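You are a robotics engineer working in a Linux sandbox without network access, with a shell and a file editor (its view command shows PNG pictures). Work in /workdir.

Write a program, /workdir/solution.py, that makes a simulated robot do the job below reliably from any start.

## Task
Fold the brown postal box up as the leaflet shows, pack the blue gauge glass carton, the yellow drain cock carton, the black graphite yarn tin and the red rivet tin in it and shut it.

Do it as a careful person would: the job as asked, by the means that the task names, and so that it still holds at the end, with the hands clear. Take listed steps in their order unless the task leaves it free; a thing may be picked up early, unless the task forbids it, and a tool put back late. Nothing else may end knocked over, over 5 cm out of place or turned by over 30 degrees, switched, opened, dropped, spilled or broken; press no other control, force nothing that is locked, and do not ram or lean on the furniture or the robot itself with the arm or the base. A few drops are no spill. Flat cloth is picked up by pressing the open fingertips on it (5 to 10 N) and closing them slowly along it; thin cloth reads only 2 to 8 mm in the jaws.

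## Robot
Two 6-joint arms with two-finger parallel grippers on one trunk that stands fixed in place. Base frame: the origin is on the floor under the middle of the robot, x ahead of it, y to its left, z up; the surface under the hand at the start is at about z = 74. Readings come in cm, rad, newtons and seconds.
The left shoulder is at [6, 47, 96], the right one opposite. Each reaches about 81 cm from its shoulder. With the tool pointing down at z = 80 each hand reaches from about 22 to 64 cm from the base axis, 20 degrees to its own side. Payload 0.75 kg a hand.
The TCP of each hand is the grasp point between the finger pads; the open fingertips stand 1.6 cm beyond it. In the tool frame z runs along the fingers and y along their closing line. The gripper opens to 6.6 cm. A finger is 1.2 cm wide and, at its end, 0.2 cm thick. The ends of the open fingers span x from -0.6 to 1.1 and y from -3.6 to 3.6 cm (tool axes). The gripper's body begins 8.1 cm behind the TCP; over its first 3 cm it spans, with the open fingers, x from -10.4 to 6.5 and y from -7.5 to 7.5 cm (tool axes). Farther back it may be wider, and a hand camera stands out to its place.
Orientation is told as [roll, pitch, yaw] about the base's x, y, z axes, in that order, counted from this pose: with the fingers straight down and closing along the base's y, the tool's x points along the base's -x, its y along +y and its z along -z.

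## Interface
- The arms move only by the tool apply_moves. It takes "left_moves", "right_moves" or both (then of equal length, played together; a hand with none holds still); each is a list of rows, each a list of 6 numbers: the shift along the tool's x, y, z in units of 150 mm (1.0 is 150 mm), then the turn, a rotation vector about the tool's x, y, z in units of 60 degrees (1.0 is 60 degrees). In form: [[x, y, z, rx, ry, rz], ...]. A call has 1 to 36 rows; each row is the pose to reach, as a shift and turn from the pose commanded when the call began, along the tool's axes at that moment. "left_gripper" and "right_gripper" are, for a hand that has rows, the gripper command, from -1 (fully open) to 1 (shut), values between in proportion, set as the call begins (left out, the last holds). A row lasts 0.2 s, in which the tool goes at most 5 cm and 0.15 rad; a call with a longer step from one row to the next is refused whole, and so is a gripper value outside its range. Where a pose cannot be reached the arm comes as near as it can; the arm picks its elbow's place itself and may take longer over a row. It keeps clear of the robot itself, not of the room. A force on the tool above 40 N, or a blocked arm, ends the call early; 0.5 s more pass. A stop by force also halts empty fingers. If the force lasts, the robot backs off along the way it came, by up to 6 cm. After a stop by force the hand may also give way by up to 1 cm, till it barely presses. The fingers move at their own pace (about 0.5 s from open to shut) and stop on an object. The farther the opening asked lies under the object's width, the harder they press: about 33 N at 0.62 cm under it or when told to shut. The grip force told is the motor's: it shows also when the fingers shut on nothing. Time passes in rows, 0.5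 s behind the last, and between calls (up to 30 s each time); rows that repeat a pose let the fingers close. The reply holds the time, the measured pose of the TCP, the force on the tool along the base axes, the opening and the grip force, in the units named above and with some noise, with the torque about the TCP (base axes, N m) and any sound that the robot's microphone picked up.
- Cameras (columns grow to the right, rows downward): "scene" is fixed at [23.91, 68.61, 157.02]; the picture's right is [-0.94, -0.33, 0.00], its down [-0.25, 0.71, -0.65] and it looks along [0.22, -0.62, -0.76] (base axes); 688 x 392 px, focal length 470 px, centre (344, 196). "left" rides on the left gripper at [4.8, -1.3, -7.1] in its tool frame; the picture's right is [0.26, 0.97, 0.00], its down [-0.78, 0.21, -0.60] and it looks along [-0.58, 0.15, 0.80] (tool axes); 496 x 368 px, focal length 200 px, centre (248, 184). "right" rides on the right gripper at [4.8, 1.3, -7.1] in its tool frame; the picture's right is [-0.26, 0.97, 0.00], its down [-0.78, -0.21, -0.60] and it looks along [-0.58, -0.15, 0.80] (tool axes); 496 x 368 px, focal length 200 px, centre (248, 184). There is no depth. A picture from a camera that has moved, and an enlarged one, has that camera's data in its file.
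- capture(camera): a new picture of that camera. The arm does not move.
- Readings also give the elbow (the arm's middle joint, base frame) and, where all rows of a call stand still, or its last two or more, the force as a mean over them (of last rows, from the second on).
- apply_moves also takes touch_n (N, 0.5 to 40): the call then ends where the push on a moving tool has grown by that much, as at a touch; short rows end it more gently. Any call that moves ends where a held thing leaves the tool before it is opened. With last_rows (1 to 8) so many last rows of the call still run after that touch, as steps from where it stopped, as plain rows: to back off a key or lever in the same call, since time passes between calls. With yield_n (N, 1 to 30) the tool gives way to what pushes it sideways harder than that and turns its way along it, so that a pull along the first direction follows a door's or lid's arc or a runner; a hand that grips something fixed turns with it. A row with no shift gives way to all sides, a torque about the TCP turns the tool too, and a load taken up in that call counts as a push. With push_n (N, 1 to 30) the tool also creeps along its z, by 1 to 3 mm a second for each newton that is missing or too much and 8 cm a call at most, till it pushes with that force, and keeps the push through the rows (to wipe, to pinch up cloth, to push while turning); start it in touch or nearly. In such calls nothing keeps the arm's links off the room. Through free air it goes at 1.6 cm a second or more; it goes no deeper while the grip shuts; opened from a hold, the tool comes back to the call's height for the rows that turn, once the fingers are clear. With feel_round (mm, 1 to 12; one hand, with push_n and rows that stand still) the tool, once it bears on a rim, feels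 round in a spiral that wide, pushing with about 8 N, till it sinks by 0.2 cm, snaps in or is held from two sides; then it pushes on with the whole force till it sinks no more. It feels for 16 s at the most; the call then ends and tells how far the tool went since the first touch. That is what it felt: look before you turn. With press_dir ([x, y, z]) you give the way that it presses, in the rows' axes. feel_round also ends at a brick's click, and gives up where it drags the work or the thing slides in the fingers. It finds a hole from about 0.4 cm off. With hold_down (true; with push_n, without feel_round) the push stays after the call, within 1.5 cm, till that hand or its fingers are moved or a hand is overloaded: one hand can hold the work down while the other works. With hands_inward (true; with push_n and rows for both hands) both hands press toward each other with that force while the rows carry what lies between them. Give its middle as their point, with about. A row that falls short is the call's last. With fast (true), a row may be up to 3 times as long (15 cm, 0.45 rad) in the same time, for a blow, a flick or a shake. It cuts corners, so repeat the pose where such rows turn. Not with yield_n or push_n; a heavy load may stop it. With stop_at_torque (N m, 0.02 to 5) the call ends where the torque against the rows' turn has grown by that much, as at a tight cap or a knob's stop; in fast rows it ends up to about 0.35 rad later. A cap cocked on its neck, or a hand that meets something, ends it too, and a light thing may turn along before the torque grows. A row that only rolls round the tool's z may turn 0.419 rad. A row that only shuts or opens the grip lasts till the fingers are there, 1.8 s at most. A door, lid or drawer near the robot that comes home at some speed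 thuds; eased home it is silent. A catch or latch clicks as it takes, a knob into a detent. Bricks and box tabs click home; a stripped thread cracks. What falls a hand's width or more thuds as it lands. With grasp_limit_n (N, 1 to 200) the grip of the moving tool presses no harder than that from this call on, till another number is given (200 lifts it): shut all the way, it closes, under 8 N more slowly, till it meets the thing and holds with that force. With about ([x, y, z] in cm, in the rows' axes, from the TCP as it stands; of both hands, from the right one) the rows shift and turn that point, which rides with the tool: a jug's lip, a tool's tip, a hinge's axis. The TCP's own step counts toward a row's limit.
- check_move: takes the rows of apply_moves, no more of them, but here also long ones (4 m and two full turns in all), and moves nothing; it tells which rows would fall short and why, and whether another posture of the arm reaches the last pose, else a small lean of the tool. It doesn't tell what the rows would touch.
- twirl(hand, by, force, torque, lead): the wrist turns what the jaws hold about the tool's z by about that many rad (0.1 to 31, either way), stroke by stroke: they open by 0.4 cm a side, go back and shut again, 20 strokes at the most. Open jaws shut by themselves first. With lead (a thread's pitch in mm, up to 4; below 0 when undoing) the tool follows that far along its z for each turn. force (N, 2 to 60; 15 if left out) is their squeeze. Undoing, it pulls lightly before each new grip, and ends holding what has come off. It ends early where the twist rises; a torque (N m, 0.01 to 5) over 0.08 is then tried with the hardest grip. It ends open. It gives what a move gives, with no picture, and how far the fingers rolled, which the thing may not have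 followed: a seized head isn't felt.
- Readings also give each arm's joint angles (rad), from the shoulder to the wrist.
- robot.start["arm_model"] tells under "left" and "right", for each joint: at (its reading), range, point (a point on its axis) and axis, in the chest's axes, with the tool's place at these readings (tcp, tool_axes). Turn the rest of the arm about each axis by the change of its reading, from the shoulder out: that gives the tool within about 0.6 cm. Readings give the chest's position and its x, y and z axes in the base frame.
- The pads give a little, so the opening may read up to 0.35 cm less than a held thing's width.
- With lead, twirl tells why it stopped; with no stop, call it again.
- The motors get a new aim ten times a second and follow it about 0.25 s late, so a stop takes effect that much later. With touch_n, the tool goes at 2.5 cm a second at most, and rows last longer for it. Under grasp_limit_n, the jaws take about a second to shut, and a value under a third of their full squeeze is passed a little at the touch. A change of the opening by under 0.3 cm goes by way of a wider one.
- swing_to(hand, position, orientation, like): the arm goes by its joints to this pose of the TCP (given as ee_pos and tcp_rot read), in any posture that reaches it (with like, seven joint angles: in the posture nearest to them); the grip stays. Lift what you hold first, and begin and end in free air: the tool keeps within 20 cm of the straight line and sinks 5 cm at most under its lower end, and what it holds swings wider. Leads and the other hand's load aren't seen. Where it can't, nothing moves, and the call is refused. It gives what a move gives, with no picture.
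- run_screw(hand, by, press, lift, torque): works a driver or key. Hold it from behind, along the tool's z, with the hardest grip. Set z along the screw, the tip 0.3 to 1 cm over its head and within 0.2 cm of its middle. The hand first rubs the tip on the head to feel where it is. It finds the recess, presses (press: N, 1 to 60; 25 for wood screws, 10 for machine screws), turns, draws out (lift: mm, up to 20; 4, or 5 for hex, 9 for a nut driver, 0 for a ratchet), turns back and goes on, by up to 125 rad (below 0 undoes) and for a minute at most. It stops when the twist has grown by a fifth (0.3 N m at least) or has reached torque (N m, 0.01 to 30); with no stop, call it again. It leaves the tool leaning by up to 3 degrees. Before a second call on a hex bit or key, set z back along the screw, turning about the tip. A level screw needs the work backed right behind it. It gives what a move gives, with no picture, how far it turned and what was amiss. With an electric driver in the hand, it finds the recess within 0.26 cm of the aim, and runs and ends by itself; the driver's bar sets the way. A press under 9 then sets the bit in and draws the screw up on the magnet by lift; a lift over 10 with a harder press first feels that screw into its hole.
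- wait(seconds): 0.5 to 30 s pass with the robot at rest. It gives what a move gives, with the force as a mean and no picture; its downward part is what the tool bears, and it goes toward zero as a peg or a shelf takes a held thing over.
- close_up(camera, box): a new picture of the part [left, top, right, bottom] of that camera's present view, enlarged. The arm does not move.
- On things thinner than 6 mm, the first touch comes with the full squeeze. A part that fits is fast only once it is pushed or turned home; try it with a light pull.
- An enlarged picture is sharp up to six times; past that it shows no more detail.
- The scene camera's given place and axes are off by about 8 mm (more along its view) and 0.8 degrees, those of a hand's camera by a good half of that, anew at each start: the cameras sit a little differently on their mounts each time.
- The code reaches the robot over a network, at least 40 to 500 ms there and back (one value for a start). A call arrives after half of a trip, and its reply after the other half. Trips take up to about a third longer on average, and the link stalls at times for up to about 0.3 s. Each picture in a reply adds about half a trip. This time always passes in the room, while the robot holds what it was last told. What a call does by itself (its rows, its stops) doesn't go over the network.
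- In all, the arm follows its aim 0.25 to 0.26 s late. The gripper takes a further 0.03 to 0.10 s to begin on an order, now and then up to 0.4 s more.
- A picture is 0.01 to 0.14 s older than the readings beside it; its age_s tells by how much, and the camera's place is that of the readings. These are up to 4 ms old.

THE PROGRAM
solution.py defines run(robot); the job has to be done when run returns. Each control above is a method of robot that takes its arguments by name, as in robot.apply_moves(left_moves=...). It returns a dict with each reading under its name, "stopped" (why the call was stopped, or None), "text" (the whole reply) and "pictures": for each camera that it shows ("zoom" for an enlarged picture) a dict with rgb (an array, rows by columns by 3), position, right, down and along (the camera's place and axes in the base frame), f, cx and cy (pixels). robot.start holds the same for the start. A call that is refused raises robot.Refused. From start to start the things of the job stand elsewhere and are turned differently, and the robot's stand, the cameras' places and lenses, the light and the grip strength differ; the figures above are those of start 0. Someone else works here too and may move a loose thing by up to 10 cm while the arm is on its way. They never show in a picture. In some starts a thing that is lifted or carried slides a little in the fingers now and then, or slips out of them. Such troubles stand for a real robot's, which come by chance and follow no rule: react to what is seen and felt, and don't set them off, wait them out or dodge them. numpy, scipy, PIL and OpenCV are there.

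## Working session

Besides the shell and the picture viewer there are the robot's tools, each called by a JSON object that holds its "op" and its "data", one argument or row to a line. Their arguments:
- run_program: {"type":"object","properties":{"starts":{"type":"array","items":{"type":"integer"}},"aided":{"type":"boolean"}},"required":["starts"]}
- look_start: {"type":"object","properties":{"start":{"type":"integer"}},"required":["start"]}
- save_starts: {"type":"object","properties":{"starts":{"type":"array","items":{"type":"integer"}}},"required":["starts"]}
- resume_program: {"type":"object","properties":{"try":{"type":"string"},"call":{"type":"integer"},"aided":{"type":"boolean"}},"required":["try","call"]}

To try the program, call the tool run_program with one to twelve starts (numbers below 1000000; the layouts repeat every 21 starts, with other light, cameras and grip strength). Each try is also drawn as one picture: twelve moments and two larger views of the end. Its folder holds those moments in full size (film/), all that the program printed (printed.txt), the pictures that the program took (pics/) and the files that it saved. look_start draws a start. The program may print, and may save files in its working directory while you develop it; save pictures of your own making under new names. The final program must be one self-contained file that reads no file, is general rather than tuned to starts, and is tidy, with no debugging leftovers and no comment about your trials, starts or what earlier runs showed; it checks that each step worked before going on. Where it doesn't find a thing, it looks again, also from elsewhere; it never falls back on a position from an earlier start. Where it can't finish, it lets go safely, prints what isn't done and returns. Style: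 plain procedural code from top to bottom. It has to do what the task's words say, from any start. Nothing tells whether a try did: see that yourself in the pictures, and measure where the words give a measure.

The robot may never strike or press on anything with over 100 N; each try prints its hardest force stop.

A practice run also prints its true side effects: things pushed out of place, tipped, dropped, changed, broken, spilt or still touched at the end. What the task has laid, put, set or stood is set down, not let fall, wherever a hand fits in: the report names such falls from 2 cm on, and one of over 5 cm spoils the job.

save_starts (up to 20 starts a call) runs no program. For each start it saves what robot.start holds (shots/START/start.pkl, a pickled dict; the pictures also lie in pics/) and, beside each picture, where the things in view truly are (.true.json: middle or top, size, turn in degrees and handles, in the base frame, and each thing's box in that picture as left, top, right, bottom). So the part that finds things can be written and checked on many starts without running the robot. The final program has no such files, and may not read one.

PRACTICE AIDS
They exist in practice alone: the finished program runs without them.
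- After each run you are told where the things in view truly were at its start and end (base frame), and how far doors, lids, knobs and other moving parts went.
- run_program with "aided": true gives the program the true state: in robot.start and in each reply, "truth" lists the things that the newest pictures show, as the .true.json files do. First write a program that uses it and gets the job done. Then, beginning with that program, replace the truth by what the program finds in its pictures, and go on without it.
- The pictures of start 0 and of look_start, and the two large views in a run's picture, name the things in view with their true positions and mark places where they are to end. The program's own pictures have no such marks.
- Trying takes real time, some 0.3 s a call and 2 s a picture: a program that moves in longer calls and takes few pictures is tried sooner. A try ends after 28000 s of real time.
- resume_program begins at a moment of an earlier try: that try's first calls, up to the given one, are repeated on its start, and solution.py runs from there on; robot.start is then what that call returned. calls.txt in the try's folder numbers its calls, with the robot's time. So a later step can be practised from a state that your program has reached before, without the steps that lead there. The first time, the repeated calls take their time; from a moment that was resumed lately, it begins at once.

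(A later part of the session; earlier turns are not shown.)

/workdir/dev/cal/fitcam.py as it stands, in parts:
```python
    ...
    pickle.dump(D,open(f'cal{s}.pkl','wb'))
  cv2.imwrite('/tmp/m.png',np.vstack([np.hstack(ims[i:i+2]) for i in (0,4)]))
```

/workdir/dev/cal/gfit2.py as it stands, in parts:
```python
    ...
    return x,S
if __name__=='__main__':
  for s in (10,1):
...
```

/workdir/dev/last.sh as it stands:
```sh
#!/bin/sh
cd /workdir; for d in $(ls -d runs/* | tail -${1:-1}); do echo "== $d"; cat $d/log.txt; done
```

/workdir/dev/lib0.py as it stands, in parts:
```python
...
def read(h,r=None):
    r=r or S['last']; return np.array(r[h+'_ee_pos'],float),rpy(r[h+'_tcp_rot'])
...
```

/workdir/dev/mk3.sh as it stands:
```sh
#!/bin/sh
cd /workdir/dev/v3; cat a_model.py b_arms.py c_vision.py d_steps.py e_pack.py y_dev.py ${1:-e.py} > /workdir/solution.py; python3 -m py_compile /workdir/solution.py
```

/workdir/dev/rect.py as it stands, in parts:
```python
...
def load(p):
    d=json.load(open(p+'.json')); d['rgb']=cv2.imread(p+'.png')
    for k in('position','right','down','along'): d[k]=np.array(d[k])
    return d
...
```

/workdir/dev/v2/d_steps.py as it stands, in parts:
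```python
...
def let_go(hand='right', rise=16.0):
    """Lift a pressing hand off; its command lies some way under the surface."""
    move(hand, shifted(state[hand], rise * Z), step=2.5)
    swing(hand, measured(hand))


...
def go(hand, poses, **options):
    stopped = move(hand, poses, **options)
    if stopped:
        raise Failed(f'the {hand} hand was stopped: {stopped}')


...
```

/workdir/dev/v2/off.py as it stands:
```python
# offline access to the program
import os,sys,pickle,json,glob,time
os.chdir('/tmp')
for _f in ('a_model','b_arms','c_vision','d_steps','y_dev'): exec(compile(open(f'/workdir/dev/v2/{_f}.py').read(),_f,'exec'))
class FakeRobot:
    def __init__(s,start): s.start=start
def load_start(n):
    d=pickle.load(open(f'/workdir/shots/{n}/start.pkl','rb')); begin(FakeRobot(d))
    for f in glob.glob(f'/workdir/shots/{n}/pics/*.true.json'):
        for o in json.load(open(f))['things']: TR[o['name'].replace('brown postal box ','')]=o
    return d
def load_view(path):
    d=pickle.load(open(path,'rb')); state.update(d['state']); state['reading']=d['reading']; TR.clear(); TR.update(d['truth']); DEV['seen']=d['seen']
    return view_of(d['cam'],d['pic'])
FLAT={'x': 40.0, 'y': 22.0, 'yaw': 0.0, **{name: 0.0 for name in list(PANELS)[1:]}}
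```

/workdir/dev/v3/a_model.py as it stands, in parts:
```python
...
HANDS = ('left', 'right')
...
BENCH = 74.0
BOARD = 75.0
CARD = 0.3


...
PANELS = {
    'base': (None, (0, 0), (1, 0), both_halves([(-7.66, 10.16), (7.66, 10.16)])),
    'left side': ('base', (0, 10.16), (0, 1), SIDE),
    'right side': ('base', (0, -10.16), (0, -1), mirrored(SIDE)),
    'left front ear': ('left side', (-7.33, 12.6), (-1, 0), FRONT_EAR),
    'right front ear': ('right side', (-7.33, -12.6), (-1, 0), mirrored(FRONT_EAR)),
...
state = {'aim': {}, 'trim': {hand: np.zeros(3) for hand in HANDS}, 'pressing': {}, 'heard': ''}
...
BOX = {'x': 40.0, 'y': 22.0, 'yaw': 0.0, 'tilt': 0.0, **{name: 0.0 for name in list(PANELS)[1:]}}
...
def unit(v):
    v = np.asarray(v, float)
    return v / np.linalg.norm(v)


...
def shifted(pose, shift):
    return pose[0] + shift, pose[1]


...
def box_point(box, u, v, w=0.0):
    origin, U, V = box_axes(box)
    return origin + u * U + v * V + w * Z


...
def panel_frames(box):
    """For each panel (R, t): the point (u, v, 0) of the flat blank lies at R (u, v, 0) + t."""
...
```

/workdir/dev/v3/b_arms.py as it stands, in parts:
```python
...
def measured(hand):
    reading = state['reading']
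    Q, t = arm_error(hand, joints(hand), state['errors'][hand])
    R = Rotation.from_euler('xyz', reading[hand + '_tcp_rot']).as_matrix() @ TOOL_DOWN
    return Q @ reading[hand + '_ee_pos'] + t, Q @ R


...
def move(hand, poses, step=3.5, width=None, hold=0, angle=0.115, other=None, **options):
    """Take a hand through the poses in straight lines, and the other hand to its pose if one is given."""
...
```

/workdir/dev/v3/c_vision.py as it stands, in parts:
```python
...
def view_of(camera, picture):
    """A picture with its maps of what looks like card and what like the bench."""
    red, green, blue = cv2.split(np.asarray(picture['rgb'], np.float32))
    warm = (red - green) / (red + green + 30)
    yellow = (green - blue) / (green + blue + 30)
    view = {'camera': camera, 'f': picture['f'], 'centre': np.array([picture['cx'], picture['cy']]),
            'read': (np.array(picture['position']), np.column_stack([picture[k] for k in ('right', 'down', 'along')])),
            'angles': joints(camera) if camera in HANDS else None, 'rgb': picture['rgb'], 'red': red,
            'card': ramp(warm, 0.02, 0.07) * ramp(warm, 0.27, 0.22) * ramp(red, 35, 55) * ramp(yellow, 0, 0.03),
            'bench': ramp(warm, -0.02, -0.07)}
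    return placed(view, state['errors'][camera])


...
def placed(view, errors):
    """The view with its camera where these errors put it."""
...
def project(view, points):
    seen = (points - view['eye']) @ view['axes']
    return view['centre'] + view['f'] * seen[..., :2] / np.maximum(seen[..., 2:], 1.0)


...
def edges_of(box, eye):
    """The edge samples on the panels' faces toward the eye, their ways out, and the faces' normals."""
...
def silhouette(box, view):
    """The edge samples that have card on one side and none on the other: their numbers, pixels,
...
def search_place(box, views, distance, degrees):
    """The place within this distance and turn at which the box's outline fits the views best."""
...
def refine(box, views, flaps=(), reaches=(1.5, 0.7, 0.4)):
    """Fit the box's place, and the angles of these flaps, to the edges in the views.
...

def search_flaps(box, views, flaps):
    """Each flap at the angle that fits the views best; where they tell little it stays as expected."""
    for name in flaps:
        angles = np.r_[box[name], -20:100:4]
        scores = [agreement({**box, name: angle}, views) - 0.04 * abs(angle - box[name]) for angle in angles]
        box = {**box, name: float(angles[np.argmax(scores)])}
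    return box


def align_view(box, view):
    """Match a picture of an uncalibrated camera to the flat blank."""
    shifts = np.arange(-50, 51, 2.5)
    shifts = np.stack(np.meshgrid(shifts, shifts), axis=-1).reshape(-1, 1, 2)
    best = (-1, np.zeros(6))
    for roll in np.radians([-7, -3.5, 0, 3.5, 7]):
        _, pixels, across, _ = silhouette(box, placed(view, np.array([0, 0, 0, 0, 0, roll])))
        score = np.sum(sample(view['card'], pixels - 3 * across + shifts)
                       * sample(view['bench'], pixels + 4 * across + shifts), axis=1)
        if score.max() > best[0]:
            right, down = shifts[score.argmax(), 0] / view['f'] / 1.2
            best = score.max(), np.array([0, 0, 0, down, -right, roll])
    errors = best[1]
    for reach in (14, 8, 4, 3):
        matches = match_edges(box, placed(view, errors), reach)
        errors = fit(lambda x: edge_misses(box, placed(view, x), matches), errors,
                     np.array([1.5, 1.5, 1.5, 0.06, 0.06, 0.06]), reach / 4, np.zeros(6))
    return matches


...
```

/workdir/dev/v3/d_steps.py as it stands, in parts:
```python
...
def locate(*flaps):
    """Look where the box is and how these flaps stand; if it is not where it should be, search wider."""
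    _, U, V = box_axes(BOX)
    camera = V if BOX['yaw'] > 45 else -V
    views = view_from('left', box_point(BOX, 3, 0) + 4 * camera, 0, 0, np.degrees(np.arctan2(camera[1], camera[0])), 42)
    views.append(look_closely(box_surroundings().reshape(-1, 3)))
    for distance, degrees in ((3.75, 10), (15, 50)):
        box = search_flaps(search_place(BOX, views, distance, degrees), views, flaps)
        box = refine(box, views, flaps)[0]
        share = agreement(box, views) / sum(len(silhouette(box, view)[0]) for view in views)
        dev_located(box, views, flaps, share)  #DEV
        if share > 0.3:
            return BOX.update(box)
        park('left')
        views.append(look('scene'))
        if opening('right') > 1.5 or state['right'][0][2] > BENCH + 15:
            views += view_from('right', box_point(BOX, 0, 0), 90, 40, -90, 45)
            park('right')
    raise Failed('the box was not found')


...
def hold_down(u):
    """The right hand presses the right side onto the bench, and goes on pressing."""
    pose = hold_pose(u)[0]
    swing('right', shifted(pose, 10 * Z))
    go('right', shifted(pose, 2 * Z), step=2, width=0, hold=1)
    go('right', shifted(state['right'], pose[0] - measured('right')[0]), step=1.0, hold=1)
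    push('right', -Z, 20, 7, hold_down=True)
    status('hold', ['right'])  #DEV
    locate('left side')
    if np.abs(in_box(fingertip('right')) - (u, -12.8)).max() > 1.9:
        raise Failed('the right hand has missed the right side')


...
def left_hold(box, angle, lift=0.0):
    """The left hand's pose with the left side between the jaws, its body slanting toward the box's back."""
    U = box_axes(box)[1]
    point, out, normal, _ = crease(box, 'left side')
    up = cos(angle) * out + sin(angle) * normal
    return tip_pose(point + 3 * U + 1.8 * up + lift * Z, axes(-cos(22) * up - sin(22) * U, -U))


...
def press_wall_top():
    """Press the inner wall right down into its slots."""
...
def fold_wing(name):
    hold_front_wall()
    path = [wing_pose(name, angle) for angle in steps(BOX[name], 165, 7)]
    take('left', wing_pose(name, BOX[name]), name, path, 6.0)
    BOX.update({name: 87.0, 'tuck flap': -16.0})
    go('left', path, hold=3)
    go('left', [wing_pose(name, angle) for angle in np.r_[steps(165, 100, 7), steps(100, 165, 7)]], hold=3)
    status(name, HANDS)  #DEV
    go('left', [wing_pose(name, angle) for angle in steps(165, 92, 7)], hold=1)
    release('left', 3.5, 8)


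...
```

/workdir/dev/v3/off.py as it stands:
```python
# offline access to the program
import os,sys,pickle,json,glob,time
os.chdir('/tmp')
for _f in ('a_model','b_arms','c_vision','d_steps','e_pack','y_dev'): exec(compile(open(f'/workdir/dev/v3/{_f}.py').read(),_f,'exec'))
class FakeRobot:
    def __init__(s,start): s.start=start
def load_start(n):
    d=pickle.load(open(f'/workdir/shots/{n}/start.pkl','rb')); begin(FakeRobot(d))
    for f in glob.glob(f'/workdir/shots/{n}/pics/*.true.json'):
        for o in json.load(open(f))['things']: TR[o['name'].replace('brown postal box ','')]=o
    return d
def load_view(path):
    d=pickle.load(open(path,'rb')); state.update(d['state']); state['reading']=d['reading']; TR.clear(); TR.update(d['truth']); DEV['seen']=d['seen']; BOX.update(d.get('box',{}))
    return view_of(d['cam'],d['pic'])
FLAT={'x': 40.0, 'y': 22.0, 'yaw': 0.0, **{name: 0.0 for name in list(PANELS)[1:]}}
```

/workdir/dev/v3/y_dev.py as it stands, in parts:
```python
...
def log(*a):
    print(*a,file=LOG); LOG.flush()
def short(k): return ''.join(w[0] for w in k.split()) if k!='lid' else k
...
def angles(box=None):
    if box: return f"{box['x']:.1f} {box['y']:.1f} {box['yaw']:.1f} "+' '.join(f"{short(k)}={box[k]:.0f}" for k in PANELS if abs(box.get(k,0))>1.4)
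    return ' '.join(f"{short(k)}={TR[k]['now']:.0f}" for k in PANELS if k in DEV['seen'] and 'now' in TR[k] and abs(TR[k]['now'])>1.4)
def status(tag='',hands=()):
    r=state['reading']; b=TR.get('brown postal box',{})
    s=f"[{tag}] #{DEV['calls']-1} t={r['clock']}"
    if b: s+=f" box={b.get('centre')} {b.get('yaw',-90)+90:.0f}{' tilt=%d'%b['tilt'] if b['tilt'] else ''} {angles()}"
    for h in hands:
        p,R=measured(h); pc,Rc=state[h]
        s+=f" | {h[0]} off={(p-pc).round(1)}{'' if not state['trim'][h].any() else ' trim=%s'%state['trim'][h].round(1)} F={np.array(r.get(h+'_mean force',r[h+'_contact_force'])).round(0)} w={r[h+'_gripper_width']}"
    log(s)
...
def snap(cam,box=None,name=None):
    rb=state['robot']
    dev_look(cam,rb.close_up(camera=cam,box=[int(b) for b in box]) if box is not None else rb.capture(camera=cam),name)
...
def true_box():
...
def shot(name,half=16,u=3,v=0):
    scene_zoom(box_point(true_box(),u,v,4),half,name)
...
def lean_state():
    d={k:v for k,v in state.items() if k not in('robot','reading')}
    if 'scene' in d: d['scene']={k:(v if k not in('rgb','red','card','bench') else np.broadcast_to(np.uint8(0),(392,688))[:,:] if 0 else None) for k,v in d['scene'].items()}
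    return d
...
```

```bash
cd /workdir; tail -n +61 runs/082_start3/log.txt | cut -c1-200; echo; tail -n +72 runs/082_start11/log.txt | cut -c1-170 | head -16
```

```text
[astride -7.2 12] #213 t=495.2 box=[38.7, 15.2, 75.4] 92 tilt=9 ls=90 lfe=90 rfe=90 lbe=92 fw=90 wt=70 iw=110 | l off=[ 0.2  0.3 -1. ] F=[ 4. -2. -2.] w=0.19 | r off=[-0.1 -0.  -0.1] trim=[-0.3  0.1 -
[seated] #214 t=497.6 box=[38.8, 15.3, 75.4] 92 tilt=10 ls=90 lfe=90 rfe=90 lbe=92 fw=90 wt=71 iw=109 | l off=[ 0.2  0.4 -1. ] F=[ 4. -1. -3.] w=0.2 | r off=[-0.1  0.1 -0.3] trim=[-0.3  0.1 -0.1] F=[ 
[seated] #215 t=500.1 box=[38.8, 15.3, 75.4] 92 tilt=10 ls=90 lfe=90 rfe=90 lbe=92 fw=90 wt=71 iw=109 | l off=[ 0.2  0.4 -1. ] F=[ 4.  0. -1.] w=0.2 | r off=[-0.1  0.1 -0.3] trim=[-0.3  0.1 -0.1] F=[-
[seated] #216 t=502.5 box=[38.8, 15.3, 75.4] 92 tilt=10 ls=90 lfe=90 rfe=90 lbe=92 fw=90 wt=72 iw=108 | l off=[ 0.2  0.4 -1. ] F=[ 3.  0. -1.] w=0.2 | r off=[-0.1  0.1 -0.3] trim=[-0.3  0.1 -0.1] F=[-
  !! short right [-0.53 -0.98 -3.5 ] 0deg goal [32.56  7.37 86.61] #218
   seen#44 38.1 14.2 88.6 share=0.65 err=-0.4,0.1,0.5 fw=86/90 ls=83/89 rs=88/77
--- raise the back wall t=520.3
[rising] #236 t=543.6 box=[39.6, 15.1, 75.9] 89 tilt=13 ls=89 lfe=90 rfe=90 fw=90 wt=74 iw=106 bw=51 lid=12 | l off=[ 0.1  0.3 -0.1] F=[2. 3. 6.] w=0.0 | r off=[ 0.5 -0.2 -0.1] F=[ -9. -19.   4.] w=0.
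[upright] #237 t=546.8 box=[39.6, 15.0, 75.4] 89 tilt=10 ls=88 lfe=90 rfe=90 lbe=91 fw=90 wt=70 iw=110 bw=91 lid=10 | l off=[0.3 0.5 0. ] F=[-8.  7.  8.] w=0.0 | r off=[ 0.5 -0.3 -0.1] F=[ -7. -16.   
   seen#46 38.7 15.6 89.7 share=0.48 err=-0.5,0.2,-0.3 bw=40/39 tilt=11
--- fold the left lid wing t=555.5
[left lid wing] #248 t=583.0 box=[39.2, 15.4, 75.6] 91 tilt=11 ls=88 lfe=90 rfe=90 fw=90 wt=68 iw=112 lid=-7 llw=150 tf=-32 | l off=[-0.3  0.2 -0.2] F=[-10.   3.   1.] w=0.39 | r off=[ 0.4 -0.  -0.1] 
   seen#48 38.5 15.8 88.6 share=0.50 err=-0.5,0.1,-0.4 bw=36/38 llw=100/87 tf=-4/-2 tilt=11
--- fold the right lid wing t=596.0
[right lid wing] #261 t=624.2 box=[39.5, 15.3, 76.0] 88 tilt=12 ls=88 lfe=90 rfe=90 fw=90 wt=67 iw=113 lid=-5 rlw=150 tf=-29 | l off=[0.2 0.2 0.1] F=[ 3. -1.  2.] w=0.44 | r off=[ 0.2  0.1 -0. ] F=[-1
   seen#50 38.7 15.6 89.0 share=0.58 err=-0.5,0.1,-1.0 bw=34/33 rlw=89/88 tf=-6/-0 tilt=11
--- fold the tuck flap t=637.2
[tuck] #272 t=653.9 box=[39.2, 15.4, 75.5] 90 tilt=10 ls=88 lfe=90 rfe=90 fw=90 wt=65 iw=115 llw=87 rlw=88 tf=120 | l off=[-0.1  0.1 -0.2] F=[-8.  7.  3.] w=0.17 | r off=[ 0.1  0.1 -0.1] F=[-0. -1.  3
   seen#52 36.2 15.5 90.5 share=0.02 err=-0.1,2.8,0.5 bw=3/34 tf=76/63 tilt=34
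   seen#54 36.2 19.2 90.9 share=-0.08 err=-0.1,6.5,0.9 bw=31/34 tf=90/63 tilt=34
FAILED the box was not found
   seen#58 36.2 18.1 89.6 share=-0.05 err=-0.1,5.3,-0.4 bw=3/34 tf=64/63 tilt=34
   seen#60 36.2 19.2 90.8 share=-0.07 err=-0.1,6.5,0.8 bw=31/34 tf=91/63 tilt=34
end 726.1 real=776

   seen#56 38.3 29.0 101.4 share=0.79 err=-0.7,-0.0,0.4 fw=2/1 ls=64/67 rs=75/76
--- crease the front wall t=572.2
[tipped] #290 t=585.0 box=[39.5, 27.1, 79.6] 103 tilt=44 ls=88 rs=76 lfe=86 rfe=84 lbe=91 rbe=90 fw=42 wt=2 | l off=[ 0.   0.1 -0.2] F=[-7. 12.  6.] w=0.2
   seen#58 37.8 29.7 105.2 share=0.75 err=-0.7,-0.0,0.2 fw=19/18 ls=74/76 rs=75/76
--- fold the front wall t=595.9
  !! no posture left [23.   33.1  85.23]
  !! IK left [26.13 30.45 77.21] [ 0.67 -0.16  0.    2.82  0.27  0.04  2.11]
  !! short left [-2.1   1.65  4.98] 1deg goal [26.13 30.45 77.21] #299
  text ["left hand out of reach, approached as far as the arm can: row 3 (row 3: the arm can't take that pose from this posture; short by 0.3 cm and 0.0 rad)"]
FAILED the left hand was stopped: out of reach
   seen#60 37.8 29.7 105.2 share=0.74 err=-0.7,-0.0,0.2 fw=19/18 ls=74/76 rs=75/76
--- fold the front wall t=610.7
  !! no posture left [22.98 33.1  85.22]
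  !! IK left [26.12 30.46 77.21] [ 0.67 -0.17  0.    2.82  0.2   0.03  2.19]
  !! short left [-2.14  1.76  4.97] 1deg goal [26.12 30.46 77.21] #309
FAILED the left hand was stopped: out of reach
```

```bash
cd /workdir; sed -n 60,72p runs/082_start11/log.txt | cut -c1-170; sed -n 55,64p runs/082_start3/log.txt | sed 's/lfe=.*lbe=9[0-9]//; s/| l off.*| r/| r/' | cut -c1-200; for r in 074 075 076 077 078; do grep -h "astride\|seated\|squeezed\|pressed\|heard" runs/${r}_*/log.txt | sed 's/lfe=.*lbe=9[0-9]//; s/| l off.*| r/| r/' | cut -c1-170 | tail -8; done | head -30
```

```text
   seen#48 37.5 32.0 -0.6 share=0.62 err=-0.6,-0.1,0.2 rfe=77/86 ls=76/76 rs=75/76
--- fold the left back ear t=453.8
[left back ear] #245 t=480.0 box=[37.4, 32.5, 74.2] -3 ls=72 rs=76 lfe=86 rfe=85 lbe=156 | l off=[ 0.  -0.1  0. ] F=[ 8. -0. -5.] w=0.21
   seen#50 36.8 32.3 -3.5 share=0.60 err=-0.6,-0.1,0.2 lbe=92/91 ls=75/76 rs=76/76
--- fold the right back ear t=488.8
[right back ear] #258 t=517.4 box=[36.3, 31.7, 74.3] 2 tilt=1 ls=76 rs=72 rfe=85 lbe=91 rbe=154 | l off=[-0.   0.1  0.1] F=[-5.  5.  2.] w=0.21
   seen#52 35.5 31.7 2.1 share=0.56 err=-0.6,-0.1,0.2 rbe=90/90 ls=75/76 rs=75/76
--- turn the box t=527.4
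[carried] #269 t=541.9 box=[40.8, 26.9, 74.2] 90 tilt=1 ls=78 rs=76 lfe=85 lbe=91 rbe=90 | l off=[ 0.2 -0.2  0.2] F=[ 2. -1.  2.] w=0.19
   seen#54 40.0 26.9 89.9 share=0.65 err=-0.8,-0.1,-0.1 ls=94/76 rs=75/76
--- crease the front wall t=548.6
[tipped] #279 t=561.2 box=[31.4, 32.2, 75.4] 141 tilt=7 ls=43 rs=76 lfe=30 rfe=85 lbe=91 rbe=90 fw=4 wt=2 bw=-4 | l off=[ 0.   0.3 -0.1] F=[-5. 13.  4.] w=0.21
   seen#56 38.3 29.0 101.4 share=0.79 err=-0.7,-0.0,0.4 fw=2/1 ls=64/67 rs=75/76
[squeezed] #209 t=484.6 box=[38.9, 15.3, 74.1] 92 ls=92  fw=90 wt=70 iw=108 | r off=[-0.  -0.2  0.1] trim=[-0.3  0.1 -0.1] F=[-1. -4.  6.] w=1.05
[astride -7.0 12] #210 t=487.5 box=[38.8, 15.6, 75.2] 93 tilt=8 ls=91  fw=90 wt=72 iw=108 | r off=[-0.  -0.   0.3] trim=[-0.3  0.1 -0.1] F=[ -8. -20.  10.] w=0.88
  !! short left [ 0.53  1.52 -1.64] 3deg goal [27.86 16.15 82.3 ] #211
[astride -7.1 25] #211 t=490.3 box=[39.1, 15.6, 76.5] 93 tilt=18 ls=91  fw=90 wt=72 iw=108 | r off=[0.4 0.  0.6] trim=[-0.3  0.1 -0.1] F=[ -3. -10.  10.] w=1.24
  !! short left [ 0.53  1.46 -1.63] 3deg goal [27.86 16.15 82.3 ] #212
[astride -7.3 25] #212 t=492.4 box=[39.1, 15.4, 76.5] 93 tilt=17 ls=91  fw=90 wt=72 iw=108 | r off=[0.3 0.2 0.4] trim=[-0.3  0.1 -0.1] F=[ -3. -11.   7.] w=1.23
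[astride -7.2 12] #213 t=495.2 box=[38.7, 15.2, 75.4] 92 tilt=9 ls=90  fw=90 wt=70 iw=110 | r off=[-0.1 -0.  -0.1] trim=[-0.3  0.1 -0.1] F=[ 9. 17. -3.] w=0.85
[seated] #214 t=497.6 box=[38.8, 15.3, 75.4] 92 tilt=10 ls=90  fw=90 wt=71 iw=109 | r off=[-0.1  0.1 -0.3] trim=[-0.3  0.1 -0.1] F=[ 5. 12.  8.] w=0.86
[seated] #215 t=500.1 box=[38.8, 15.3, 75.4] 92 tilt=10 ls=90  fw=90 wt=71 iw=109 | r off=[-0.1  0.1 -0.3] trim=[-0.3  0.1 -0.1] F=[-4. -7. 14.] w=0.87
[seated] #216 t=502.5 box=[38.8, 15.3, 75.4] 92 tilt=10 ls=90  fw=90 wt=72 iw=108 | r off=[-0.1  0.1 -0.3] trim=[-0.3  0.1 -0.1] F=[-2. -3. 15.] w=0.87
  text ['heard: click, click']
[astride -7.0 12] #174 t=384.4 box=[38.4, 16.4, 75.1] 95 tilt=7 ls=91 rs=90 lbe=91 rbe=92 fw=89 wt=94 iw=66 | r off=[-0.6  0.7  0.6] trim=[-0.5  0.3 -0.2] F=[2. 5. 6.] w=
[astride -7.1 25] #175 t=386.9 box=[38.7, 16.2, 76.4] 96 tilt=16 ls=90 rs=89 lbe=91 rbe=92 fw=90 wt=87 iw=73 | r off=[-0.2  0.7  0.9] trim=[-0.5  0.3 -0.2] F=[ -7. -17.  
[astride -7.3 25] #176 t=388.8 box=[38.8, 16.4, 76.4] 96 tilt=17 ls=90 rs=89 lbe=91 rbe=92 fw=90 wt=70 iw=110 | r off=[0.  0.4 0.6] trim=[-0.5  0.3 -0.2] F=[4. 7. 5.] w=0
[astride -7.2 12] #177 t=391.3 box=[38.8, 16.1, 75.4] 94 tilt=8 ls=90 rs=89 lbe=91 rbe=92 fw=90 wt=70 iw=110 | r off=[-0.1  0.1  0.3] trim=[-0.5  0.3 -0.2] F=[2. 2. 0.] w
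[seated] #178 t=394.0 box=[38.9, 16.4, 75.4] 94 tilt=10 ls=90 rs=89 lbe=91 rbe=92 fw=90 wt=80 iw=100 | r off=[-0.1  0.4 -0.1] trim=[-0.5  0.3 -0.2] F=[ 2.  6. 11.] w=0.87
  text ['heard: click, click']
[seated] #179 t=396.1 box=[38.9, 16.5, 75.4] 95 tilt=9 ls=90 rs=89 lbe=91 rbe=92 fw=90 wt=80 iw=100 | r off=[-0.   0.4 -0.2] trim=[-0.5  0.3 -0.2] F=[ 1.  5. 14.] w=0.88
[pressed] #190 t=415.9 box=[38.8, 16.2, 74.1] 91 ls=90 rs=89 lbe=82 rbe=92 fw=91 wt=80 iw=98 | r off=[ 0.3  0.8 -0.1] trim=[0.  0.1 0.1] F=[-0. -1. 17.] w=0.01
```

```bash
cd /workdir; cat > dev/v3/show.py <<'E'
# python3 show.py run picnumber : draw the located model over the last views
exec(open('/workdir/dev/v3/off.py').read())
def load_loc(run,n):
    prior,box,flaps,k=pickle.load(open(f'{run}/loc{n:03d}.pkl','rb'))
    views=[load_view(f'{run}/v{i:02d}.pkl') for i in range(n-k+1,n+1)]
    return prior,box,flaps,views
def draw(box,view,scale=2,color=(0,0,255),img=None):
    if img is None: img=cv2.resize(np.ascontiguousarray(view['rgb'][...,::-1]),None,fx=scale,fy=scale)
    for p in silhouette(box,view)[1]: cv2.circle(img,tuple((p*scale).astype(int).tolist()),2,color,-1)
    return img
def crop(box,view,img,scale=2,h=520):
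    px=project(view,edges_of(box,view['eye'])[0])*scale; a=np.clip(px.min(0)-25,0,None).astype(int); b=(px.max(0)+25).astype(int)
    c=img[a[1]:b[1],a[0]:b[0]]; return cv2.resize(c,None,fx=h/c.shape[0],fy=h/c.shape[0])
if __name__=='__main__':
    prior,box,flaps,views=load_loc('/workdir/'+sys.argv[1],int(sys.argv[2])); print(angles(prior)); print(angles(box)); print(angles(true_box()))
    cv2.imwrite('/tmp/m.png',np.hstack([crop(box,v,draw(box,v)) for v in views]))
E
python3 dev/v3/show.py runs/082_start11 54
```

```text
40.0 27.0 90.0 ls=75 rs=75 lfe=87 rfe=77 lbe=92 rbe=90
40.0 26.9 89.9 ls=94 rs=75 lfe=87 rfe=77 lbe=92 rbe=90
40.8 27.0 90.0 ls=76 rs=76 lfe=85 rfe=85 lbe=91 rbe=90
```

View /tmp/m.png

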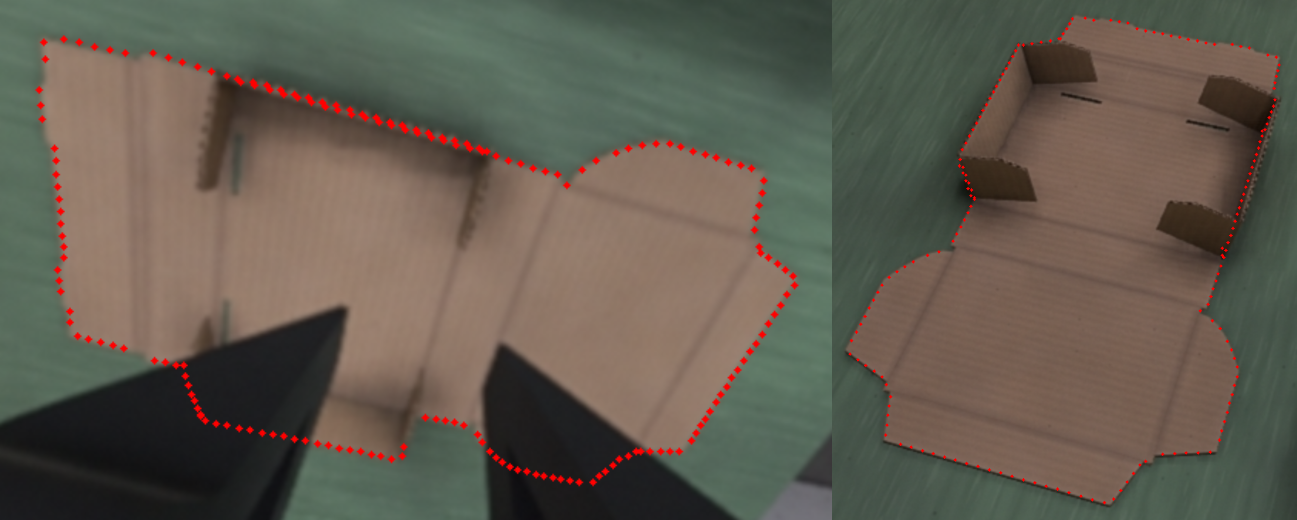

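```bash
cd /workdir; python3 - <<'E'
p='dev/v3/c_vision.py'; s=open(p).read()
old=s[s.index('def search_flaps'):s.index('def align_view')]
new='''def covered(box, views):
    """How many square cm of card the box covers in the views, less what it covers of other things."""
    outlines = [np.array([R @ [u, v, w] + t for u, v in PANELS[name][3]])
                for name, (R, t) in panel_frames(box).items() for w in (-CARD / 2, CARD / 2)]
    total = 0.0
    for view in views:
        mask = np.zeros(view['card'].shape, np.uint8)
        for outline in outlines:
            cv2.fillPoly(mask, [np.int32(np.clip(project(view, outline) - 0.5, -3000, 3000) * 8)], 1, shift=3)
        size = np.linalg.norm(box_point(box, 0, 0) - view['eye']) / view['f']
        total += cv2.mean(view['evidence'], mask)[0] * cv2.countNonZero(mask) * size ** 2
    return total


def search_flaps(box, views, flaps):
    """Each flap at the angle that fits the views best; where they tell little it stays as expected."""
    for name in flaps:
        for angles in (np.r_[BOX[name], -18:103:8], np.arange(-4, 5, 2.0)):
            angles = angles if len(angles) > 5 else box[name] + angles
            scores = [covered({**box, name: angle}, views) - 0.25 * min(abs(angle - BOX[name]), 20) for angle in angles]
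            box = {**box, name: float(angles[np.argmax(scores)])}
    return box


'''
s=s.replace(old,new)
s=s.replace("""    return placed(view, state['errors'][camera])
""","""    view['evidence'] = view['card'] - np.maximum(view['bench'], 0.3 * (1 - view['card']))
    return placed(view, state['errors'][camera])
""")
open(p,'w').write(s)
p='dev/v3/d_steps.py'; s=open(p).read()
s=s.replace("""        box = search_flaps(search_place(BOX, views, distance, degrees), views, flaps)
        box = refine(box, views, flaps)[0]
""","""        box = fit_box(views, flaps, distance, degrees)
""")
open(p,'w').write(s)
p='dev/v3/c_vision.py'; s=open(p).read()
s=s.replace('''def align_view''','''def fit_box(views, flaps, distance, degrees):
    """The box's place, within this distance and turn, and the angles of these flaps."""
    box = search_flaps(search_place(BOX, views, distance, degrees), views, flaps)
    box = search_flaps(refine(box, views, flaps)[0], views, flaps)
    return refine(box, views, reaches=(0.5,))[0]


def align_view''')
open(p,'w').write(s)
p='dev/v3/y_dev.py'; s=open(p).read()
s=s.replace("('rgb','red','card','bench')","('rgb','red','card','bench','evidence')")
open(p,'w').write(s)
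E
cat > dev/v3/reloc.py <<'E'
exec(open('/workdir/dev/v3/show.py').read().split("if __name__")[0])
for run in sys.argv[1:]:
  for f in sorted(glob.glob(f'/workdir/{run}/loc*.pkl')):
    n=int(f[-7:-4]); prior,old,flaps,views=load_loc('/workdir/'+run,n)
    if not flaps or len(views)>2: continue
    BOX.update(prior); t0=time.time(); box=fit_box(views,flaps,3.75,10); t=true_box()
    print(n,f"{box['x']-t['x']:.1f},{box['y']-t['y']:.1f},{box['yaw']-t['yaw']:.1f}",' '.join(f"{short(k)} {prior[k]:.0f}>{box[k]:.0f}/{t[k]:.0f}" for k in flaps),f'{time.time()-t0:.1f}s',end=' | ')
  print()
E
python3 dev/v3/reloc.py runs/082_start11 runs/082_start3
```

```text
18 -0.6,0.1,-0.1 ls 0>2/0 0.2s | 20 -0.6,0.0,-0.2 ls -1>1/-0 0.2s | 22 -0.6,-0.0,0.4 ls -1>-1/-0 0.2s | 24 -0.6,-0.0,0.1 ls -1>1/-0 0.2s | 26 -0.6,0.0,-0.1 ls -1>1/0 0.2s | 28 -0.6,-0.0,-0.1 ls -0>2/1 0.2s | 30 -0.6,-0.0,0.1 ls 0>2/1 0.2s | 32 -0.6,-0.1,-0.1 ls 0>16/8 0.2s | 34 -0.6,-0.1,0.1 ls 50>46/46 0.2s | 36 -0.5,-0.1,-0.3 ls 42>52/46 0.2s | 38 -0.6,-0.1,0.2 ls 50>46/46 rs 0>4/6 0.3s | 40 -0.5,-0.2,-0.6 ls 42>52/46 0.2s | 42 -0.6,-0.1,-0.1 ls 75>78/76 rs 26>24/23 0.3s | 44 -0.5,-0.2,0.3 ls 75>79/75 rs 75>76/76 0.3s | 46 -0.6,-0.2,0.1 lfe 84>84/86 ls 76>78/76 rs 76>76/76 0.3s | 48 -0.6,-0.2,0.2 rfe 84>84/86 ls 76>80/76 rs 75>75/76 0.3s | 50 -0.6,-0.2,0.2 lbe 92>92/91 ls 76>78/76 rs 75>77/76 0.3s | 52 -0.6,-0.2,0.3 rbe 92>92/90 ls 75>75/76 rs 76>78/76 0.3s | 54 -0.7,-0.1,0.0 ls 75>78/76 rs 75>78/76 0.3s | 56 -0.7,-0.0,0.4 fw 19>2/1 ls 94>68/67 rs 75>78/76 0.3s | 58 -0.7,-0.0,0.2 fw 19>19/18 ls 64>78/76 rs 75>76/76 0.3s | 60 -0.7,-0.0,0.2 fw 19>19/18 ls 74>78/76 rs 75>78/76 0.3s | 62 -0.7,-0.0,0.2 fw 19>19/18 ls 74>78/76 rs 75>78/76 0.3s | 64 -0.7,-0.0,0.2 fw 19>19/18 ls 74>78/76 rs 75>76/76 0.3s | 66 -0.7,-0.0,0.2 fw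 19>19/18 ls 73>78/76 rs 75>76/76 0.3s | 
18 -0.5,-0.1,0.1 ls 0>0/0 0.2s | 20 -0.3,-0.1,0.2 ls -1>12/0 0.2s | 22 -0.4,-0.1,-0.0 ls 50>48/47 0.2s | 24 -0.3,-0.1,-0.2 ls 45>54/47 0.2s | 26 -0.5,-0.1,-0.1 ls 75>82/76 rs 26>24/24 0.3s | 28 -0.4,-0.2,-0.0 ls 80>82/76 rs 75>76/77 0.3s | 30 -0.5,-0.2,0.0 lfe 84>84/86 ls 77>84/77 rs 75>76/76 0.3s | 32 -0.5,-0.1,-0.0 rfe 84>84/86 ls 73>84/77 rs 76>78/77 0.3s | 34 -0.5,-0.1,-0.1 lbe 92>92/93 ls 80>84/77 rs 76>78/77 0.3s | 36 -0.5,-0.1,0.4 rbe 92>92/92 ls 69>84/77 rs 76>78/77 0.4s | 38 -0.5,-0.0,0.2 ls 71>76/74 rs 76>80/77 0.3s | 40 -0.5,-0.0,-0.1 fw 19>17/18 ls 71>78/77 rs 76>78/77 0.4s | 44 -0.4,0.1,0.5 fw 55>-18/90 ls 74>86/89 rs 76>90/77 0.4s | 46 -0.5,0.2,-0.2 bw 39>41/39 0.2s | 48 -0.6,0.3,0.5 bw 40>40/38 llw 87>87/87 tf -16>-16/-2 0.4s | 50 -0.5,0.2,-1.0 bw 36>34/33 rlw 87>90/88 tf -16>-2/-0 0.4s | 52 -0.2,4.8,-1.3 bw 34>-20/34 tf 64>-22/63 0.3s | 58 -0.1,6.1,-1.4 bw 34>-22/34 tf 64>-22/63 0.3s | 
```

```bash
cd /workdir; cat > /tmp/t2.py <<'E'
exec(open('/workdir/dev/v3/show.py').read().split("if __name__")[0])
rows=[]
for n in (44,34):
    prior,box,flaps,views=load_loc('/workdir/runs/082_start3',n); ims=[]
    for v in views:
        a=np.ascontiguousarray(v['rgb'][...,::-1]); e=cv2.cvtColor(np.uint8((v['evidence']+1)*127),cv2.COLOR_GRAY2BGR)
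        ims+=[crop(box,v,cv2.resize(i,None,fx=2,fy=2),h=330) for i in (a,e)]
    r=np.hstack(ims); rows.append(cv2.resize(r,(1600,int(330*1600/r.shape[1]))))
cv2.imwrite('/tmp/m.png',np.vstack(rows))
E
python3 /tmp/t2.py
```

```text
(no output)
```

View /tmp/m.png

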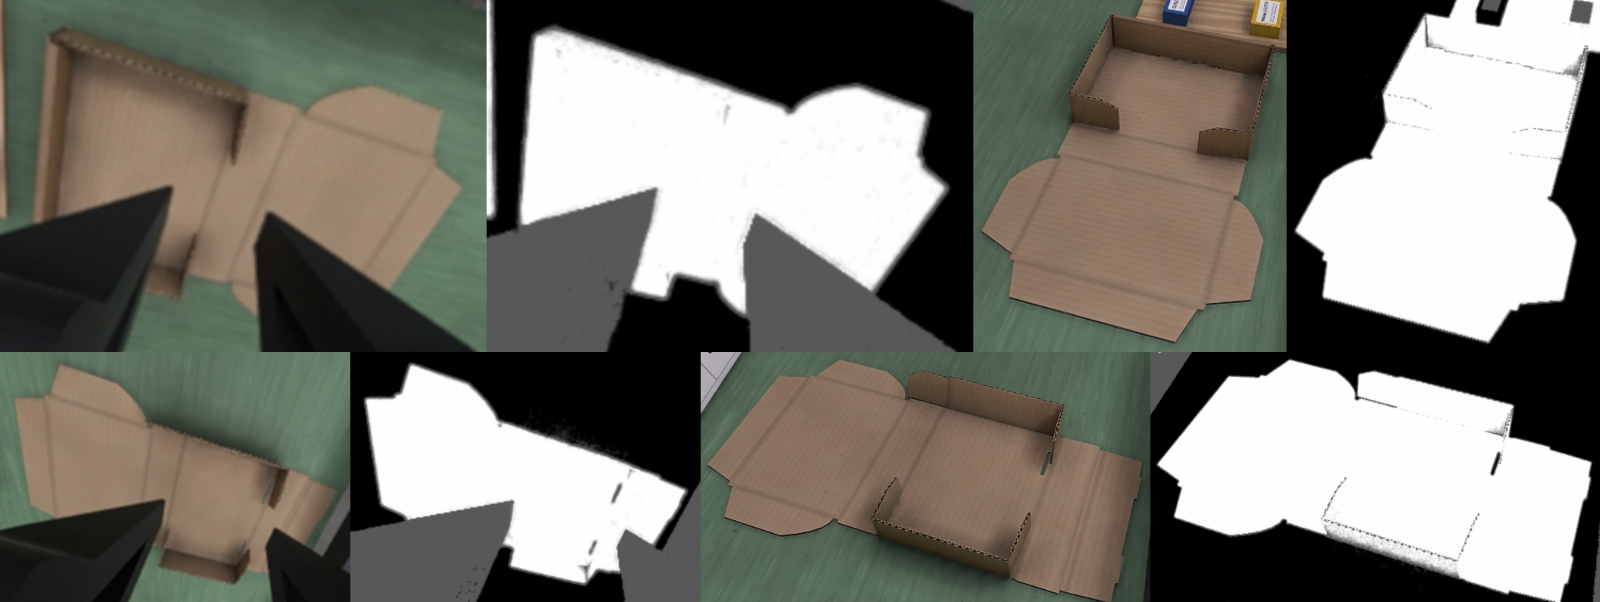

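```bash
cd /workdir; python3 - <<'E'
p='dev/v3/c_vision.py'; s=open(p).read()
s=s.replace("""    view['evidence'] = view['card'] - np.maximum(view['bench'], 0.3 * (1 - view['card']))
    return placed(view, state['errors'][camera])
""","""    view = placed(view, state['errors'][camera])
    rows, columns = np.indices(red.shape)
    rays = np.dstack([columns - picture['cx'], rows - picture['cy'], np.full(red.shape, picture['f'])]) @ view['axes'].T
    beside_board = (view['eye'][1] - BOARD_EDGE) * -rays[..., 2] > (view['eye'][2] - BOARD) * -rays[..., 1]
    return {**view, 'evidence': np.float32(view['card'] * beside_board - view['bench'])}
""")
s=s.replace('''"""A picture with its maps of what looks like card and what like the bench."""''','''"""A picture with its maps of what looks like card and what like the bench. The board has the card's
    colour, so on its half of the bench that colour is no evidence of the box."""''')
s=s.replace("less what it covers of other things","less what it covers of bare bench")
s=s.replace("""        for angles in (np.r_[BOX[name], -18:103:8], np.arange(-4, 5, 2.0)):
            angles = angles if len(angles) > 5 else box[name] + angles
""","""        for fine in (False, True):
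            angles = box[name] + np.arange(-4, 5, 2) if fine else np.r_[BOX[name], -18:103:8]
""")
open(p,'w').write(s)
p='dev/v3/a_model.py'; s=open(p).read()
s=s.replace("BOARD = 75.0\n","BOARD = 75.0\nBOARD_EDGE = 5.0  # the board with the things lies to the right of this y\n")
open(p,'w').write(s)
p='dev/v3/d_steps.py'; s=open(p).read()
s=s.replace("""    go('right', shifted(state['right'], pose[0] - measured('right')[0]), step=1.0, hold=1)
""","""    go('right', shifted(state['right'], pose[0] - measured('right')[0] + 0.8 * unit(pose[1][:, 0] * [1, 1, 0])), step=1.0, hold=1)
""")
s=s.replace("(u, -12.8)).max() > 1.9","(u, -12.8)).max() > 2.2")
s=s.replace("'tuck flap': -16.0}","'tuck flap': -4.0}")
open(p,'w').write(s)
E
python3 dev/v3/reloc.py runs/082_start3 | cut -c1-1500
cat > dev/v3/e.py <<'E'
RESUME='/workdir/runs/082_start3'
def body(robot):
    move('right', state['right'], width=2.5, hold=3, grasp_limit_n=200)
    status('opened',HANDS)
    let_go('right', 10)
    move('left', left_hold(BOX, 90), hold=1)
    status('level',HANDS)
    snap('right',name='a')
    press_wall_top()
    status('after',HANDS); log(state['heard'])
    shot('b',12,-4)
E
sh dev/mk3.sh; grep -n " 502.5 s" runs/082_start3/calls.txt
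```

```text
18 -0.5,-0.1,0.1 ls 0>0/0 0.2s | 20 -0.3,-0.1,0.2 ls -1>12/0 0.2s | 22 -0.4,-0.1,-0.0 ls 50>48/47 0.2s | 24 -0.3,-0.1,-0.2 ls 45>54/47 0.2s | 26 -0.5,-0.1,-0.1 ls 75>80/76 rs 26>24/24 0.3s | 28 -0.4,-0.1,-0.0 ls 80>82/76 rs 75>75/77 0.3s | 30 -0.5,-0.2,0.0 lfe 84>84/86 ls 77>79/77 rs 75>75/76 0.4s | 32 -0.5,-0.1,0.0 rfe 84>84/86 ls 73>80/77 rs 76>76/77 0.3s | 34 -0.5,-0.1,-0.1 lbe 92>92/93 ls 80>80/77 rs 76>76/77 0.4s | 36 -0.5,-0.1,0.4 rbe 92>92/92 ls 69>80/77 rs 76>78/77 0.4s | 38 -0.5,-0.1,0.1 ls 71>75/74 rs 76>76/77 0.3s | 40 -0.6,0.0,-0.2 fw 19>19/18 ls 71>78/77 rs 76>76/77 0.4s | 44 -0.4,0.1,0.6 fw 55>90/90 ls 74>86/89 rs 76>90/77 0.4s | 46 -0.5,0.2,-0.2 bw 39>41/39 0.2s | 48 -0.6,0.3,0.5 bw 40>40/38 llw 87>87/87 tf -16>-16/-2 0.4s | 50 -0.5,0.2,-1.0 bw 36>34/33 rlw 87>90/88 tf -16>-4/-0 0.4s | 52 -0.2,5.0,-1.6 bw 34>-22/34 tf 64>-14/63 0.3s | 58 -0.1,6.1,-1.4 bw 34>-22/34 tf 64>-22/63 0.3s | 
216:216 502.5 s apply_moves
```

{"op": "resume_program", "data": {
  "try": "runs/082_start3",
  "call": 216,
  "aided": true
}}

```text
start 3: the program ran to its end; ended at 524 s after 11 calls; force stops 0; side effects: post box left side is still touched; picture: runs/083_start3/film.png
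truly, at the start (base frame, cm): brown postal box middle [35.9, 21.8, 74.1], turned -99.0 degrees; blue gauge glass carton middle [41.6, -2.4, 76.0], turned -89.0 degrees; brown postal box inside top [36.1, 21.7, 74.3], turned -99.0 degrees; yellow drain cock carton middle [29.9, -2.2, 76.0], turned -89.0 degrees; black graphite yarn tin middle [41.7, -11.6, 75.9], turned -89.0 degrees; red rivet tin middle [30.0, -11.4, 75.9], turned -89.0 degrees; order board middle [35.5, -6.3, 74.5], turned -89.0 degrees; brown postal box back wall middle [45.9, 20.2, 74.1], turned to -0.0 degrees (shut 90.0, open 0.0); brown postal box left side middle [37.8, 34.2, 74.1], turned to 0.0 degrees (shut 90.0, open 0.0); brown postal box left back ear middle [47.7, 32.6, 74.1], turned to 0.0 degrees (shut 90.0, open 0.0); brown postal box front wall middle [25.9, 23.3, 74.1], turned to -0.0 degrees (shut 90.0, open 0.0); brown postal box right side middle [34.0, 9.3, 74.1], turned to 0.0 degrees (shut 90.0, open 0.0); brown postal box right back ear middle [43.9, 7.8, 74.1], turned to 0.0 degrees (shut 90.0, open 0.0); brown postal box wall top middle [23.2, 23.7, 74.1], turned to -0.0 degrees (shut 90.0, open 0.0); brown postal box lid middle [55.3, 18.8, 74.1], turned to -0.0 degrees (shut 90.0, open 0.0); brown postal box left front ear middle [27.7, 35.7, 74.1], turned to -0.0 degrees (shut 90.0, open 0.0)
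truly, at the end (base frame, cm): brown postal box middle [38.3, 13.7, 74.1], turned -2.0 degrees; blue gauge glass carton middle [41.6, -2.4, 76.0], turned -89.0 degrees; brown postal box inside top [38.3, 13.9, 74.3], turned -2.0 degrees; yellow drain cock carton middle [29.9, -2.2, 76.0], turned -89.0 degrees; black graphite yarn tin middle [41.7, -11.6, 75.9], turned -89.0 degrees; red rivet tin middle [30.0, -11.4, 75.9], turned -89.0 degrees; brown postal box left side middle [28.1, 14.1, 76.6], turned to 89.1 degrees (shut 90.0, open 0.0); brown postal box left back ear middle [31.1, 21.2, 76.6], turned to 92.3 degrees (shut 90.0, open 0.0); brown postal box wall top middle [38.0, 6.4, 79.0], turned to 78.7 degrees (shut 90.0, open 0.0); brown postal box left front ear middle [30.7, 6.7, 76.6], turned to 89.6 degrees (shut 90.0, open 0.0); brown postal box back wall middle [38.7, 23.8, 74.1], turned to 0.1 degrees (shut 90.0, open 0.0); brown postal box inner wall middle [38.0, 6.7, 76.7], turned to 100.2 degrees (shut 90.0, open 0.0); brown postal box front wall middle [37.9, 6.0, 76.6], turned to 89.5 degrees (shut 90.0, open 0.0); brown postal box left lid wing middle [27.6, 34.1, 74.2], turned to 0.1 degrees (shut 90.0, open 0.0); brown postal box right front ear middle [45.2, 6.0, 76.6], turned to 89.6 degrees (shut 90.0, open 0.0); brown postal box right back ear middle [46.1, 20.6, 76.6], turned to 91.0 degrees (shut 90.0, open 0.0)
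truly, parts that move: brown postal box back wall turns from 90 (shut) to 0 (open) degrees: -0 at the start, -1.8 to 11.7 on the way, 0.1 at the end; brown postal box left side turns from 90 (shut) to 0 (open) degrees: 0 at the start, 0 to 140.6 on the way, 89.1 at the end; brown postal box left back ear turns from 90 (shut) to 0 (open) degrees: 0 at the start, -7.9 to 158 on the way, 92.3 at the end; brown postal box front wall turns from 90 (shut) to 0 (open) degrees: -0 at the start, -0 to 91.4 on the way, 89.5 at the end; brown postal box right side turns from 90 (shut) to 0 (open) degrees: 0 at the start, -0.1 to 140.9 on the way, 76.8 at the end; brown postal box right back ear turns from 90 (shut) to 0 (open) degrees: 0 at the start, -8.1 to 155.7 on the way, 91 at the end; brown postal box wall top turns from 90 (shut) to 0 (open) degrees: -0 at the start, -0 to 79 on the way, 78.7 at the end; brown postal box lid turns from 90 (shut) to 0 (open) degrees: -0 at the start, -0.7 to 1.8 on the way, -0 at the end
```

```bash
cd /workdir; sed -i 's/- 0.25 \* min(abs(angle/- 0.45 * min(abs(angle/' dev/v3/c_vision.py; sh dev/last.sh | sed 's/lfe=.*lbe=9[0-9]//' | cut -c1-220
```

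```text
== runs/083_start3
resumed 502.5 502.5
[opened] #217 t=505.6 box=[38.5, 15.0, 75.5] 92 tilt=10 ls=91  fw=90 wt=71 iw=107 | l off=[ 0.   0.2 -1. ] F=[ 2. -0. -2.] w=0.17 | r off=[-0.   0.1 -0.3] trim=[-0.3  0.1 -0.1] F=[-4. -9.  0.] w=2.45
  !! short right [-0.53 -0.97 -3.51] 0deg goal [32.56  7.37 86.61] #218
[level] #220 t=510.2 box=[38.5, 14.1, 74.1] 88 ls=89  fw=90 wt=71 iw=107 | l off=[ 0.2 -0.7 -0.1] F=[-1.  1. 14.] w=0.18 | r off=[-0.   0.1  0. ] F=[ 0.  1. -1.] w=2.45
[pressed] #224 t=519.6 box=[38.6, 14.1, 74.1] 89 ls=89  fw=90 wt=79 iw=100 | l off=[ 0.2 -0.7 -0.1] F=[-2.  1. 12.] w=0.18 | r off=[-0.1  1.3 -2.7] trim=[0.1 0.1 0.1] F=[-1.  0.  9.] w=0.01
  !! short right [-0.07 -0.13 -4.98] 0deg goal [32.64  7.81 92.91] #225
[after] #226 t=522.9 box=[38.3, 13.7, 74.1] 87 ls=89  rbe=91 fw=90 wt=79 iw=100 | l off=[-0.  -0.9 -0.1] F=[-3. -0. 11.] w=0.18 | r off=[ 0. -0.  0.] F=[ -6. -11.  -3.] w=0.01

end 522.9 real=473
```

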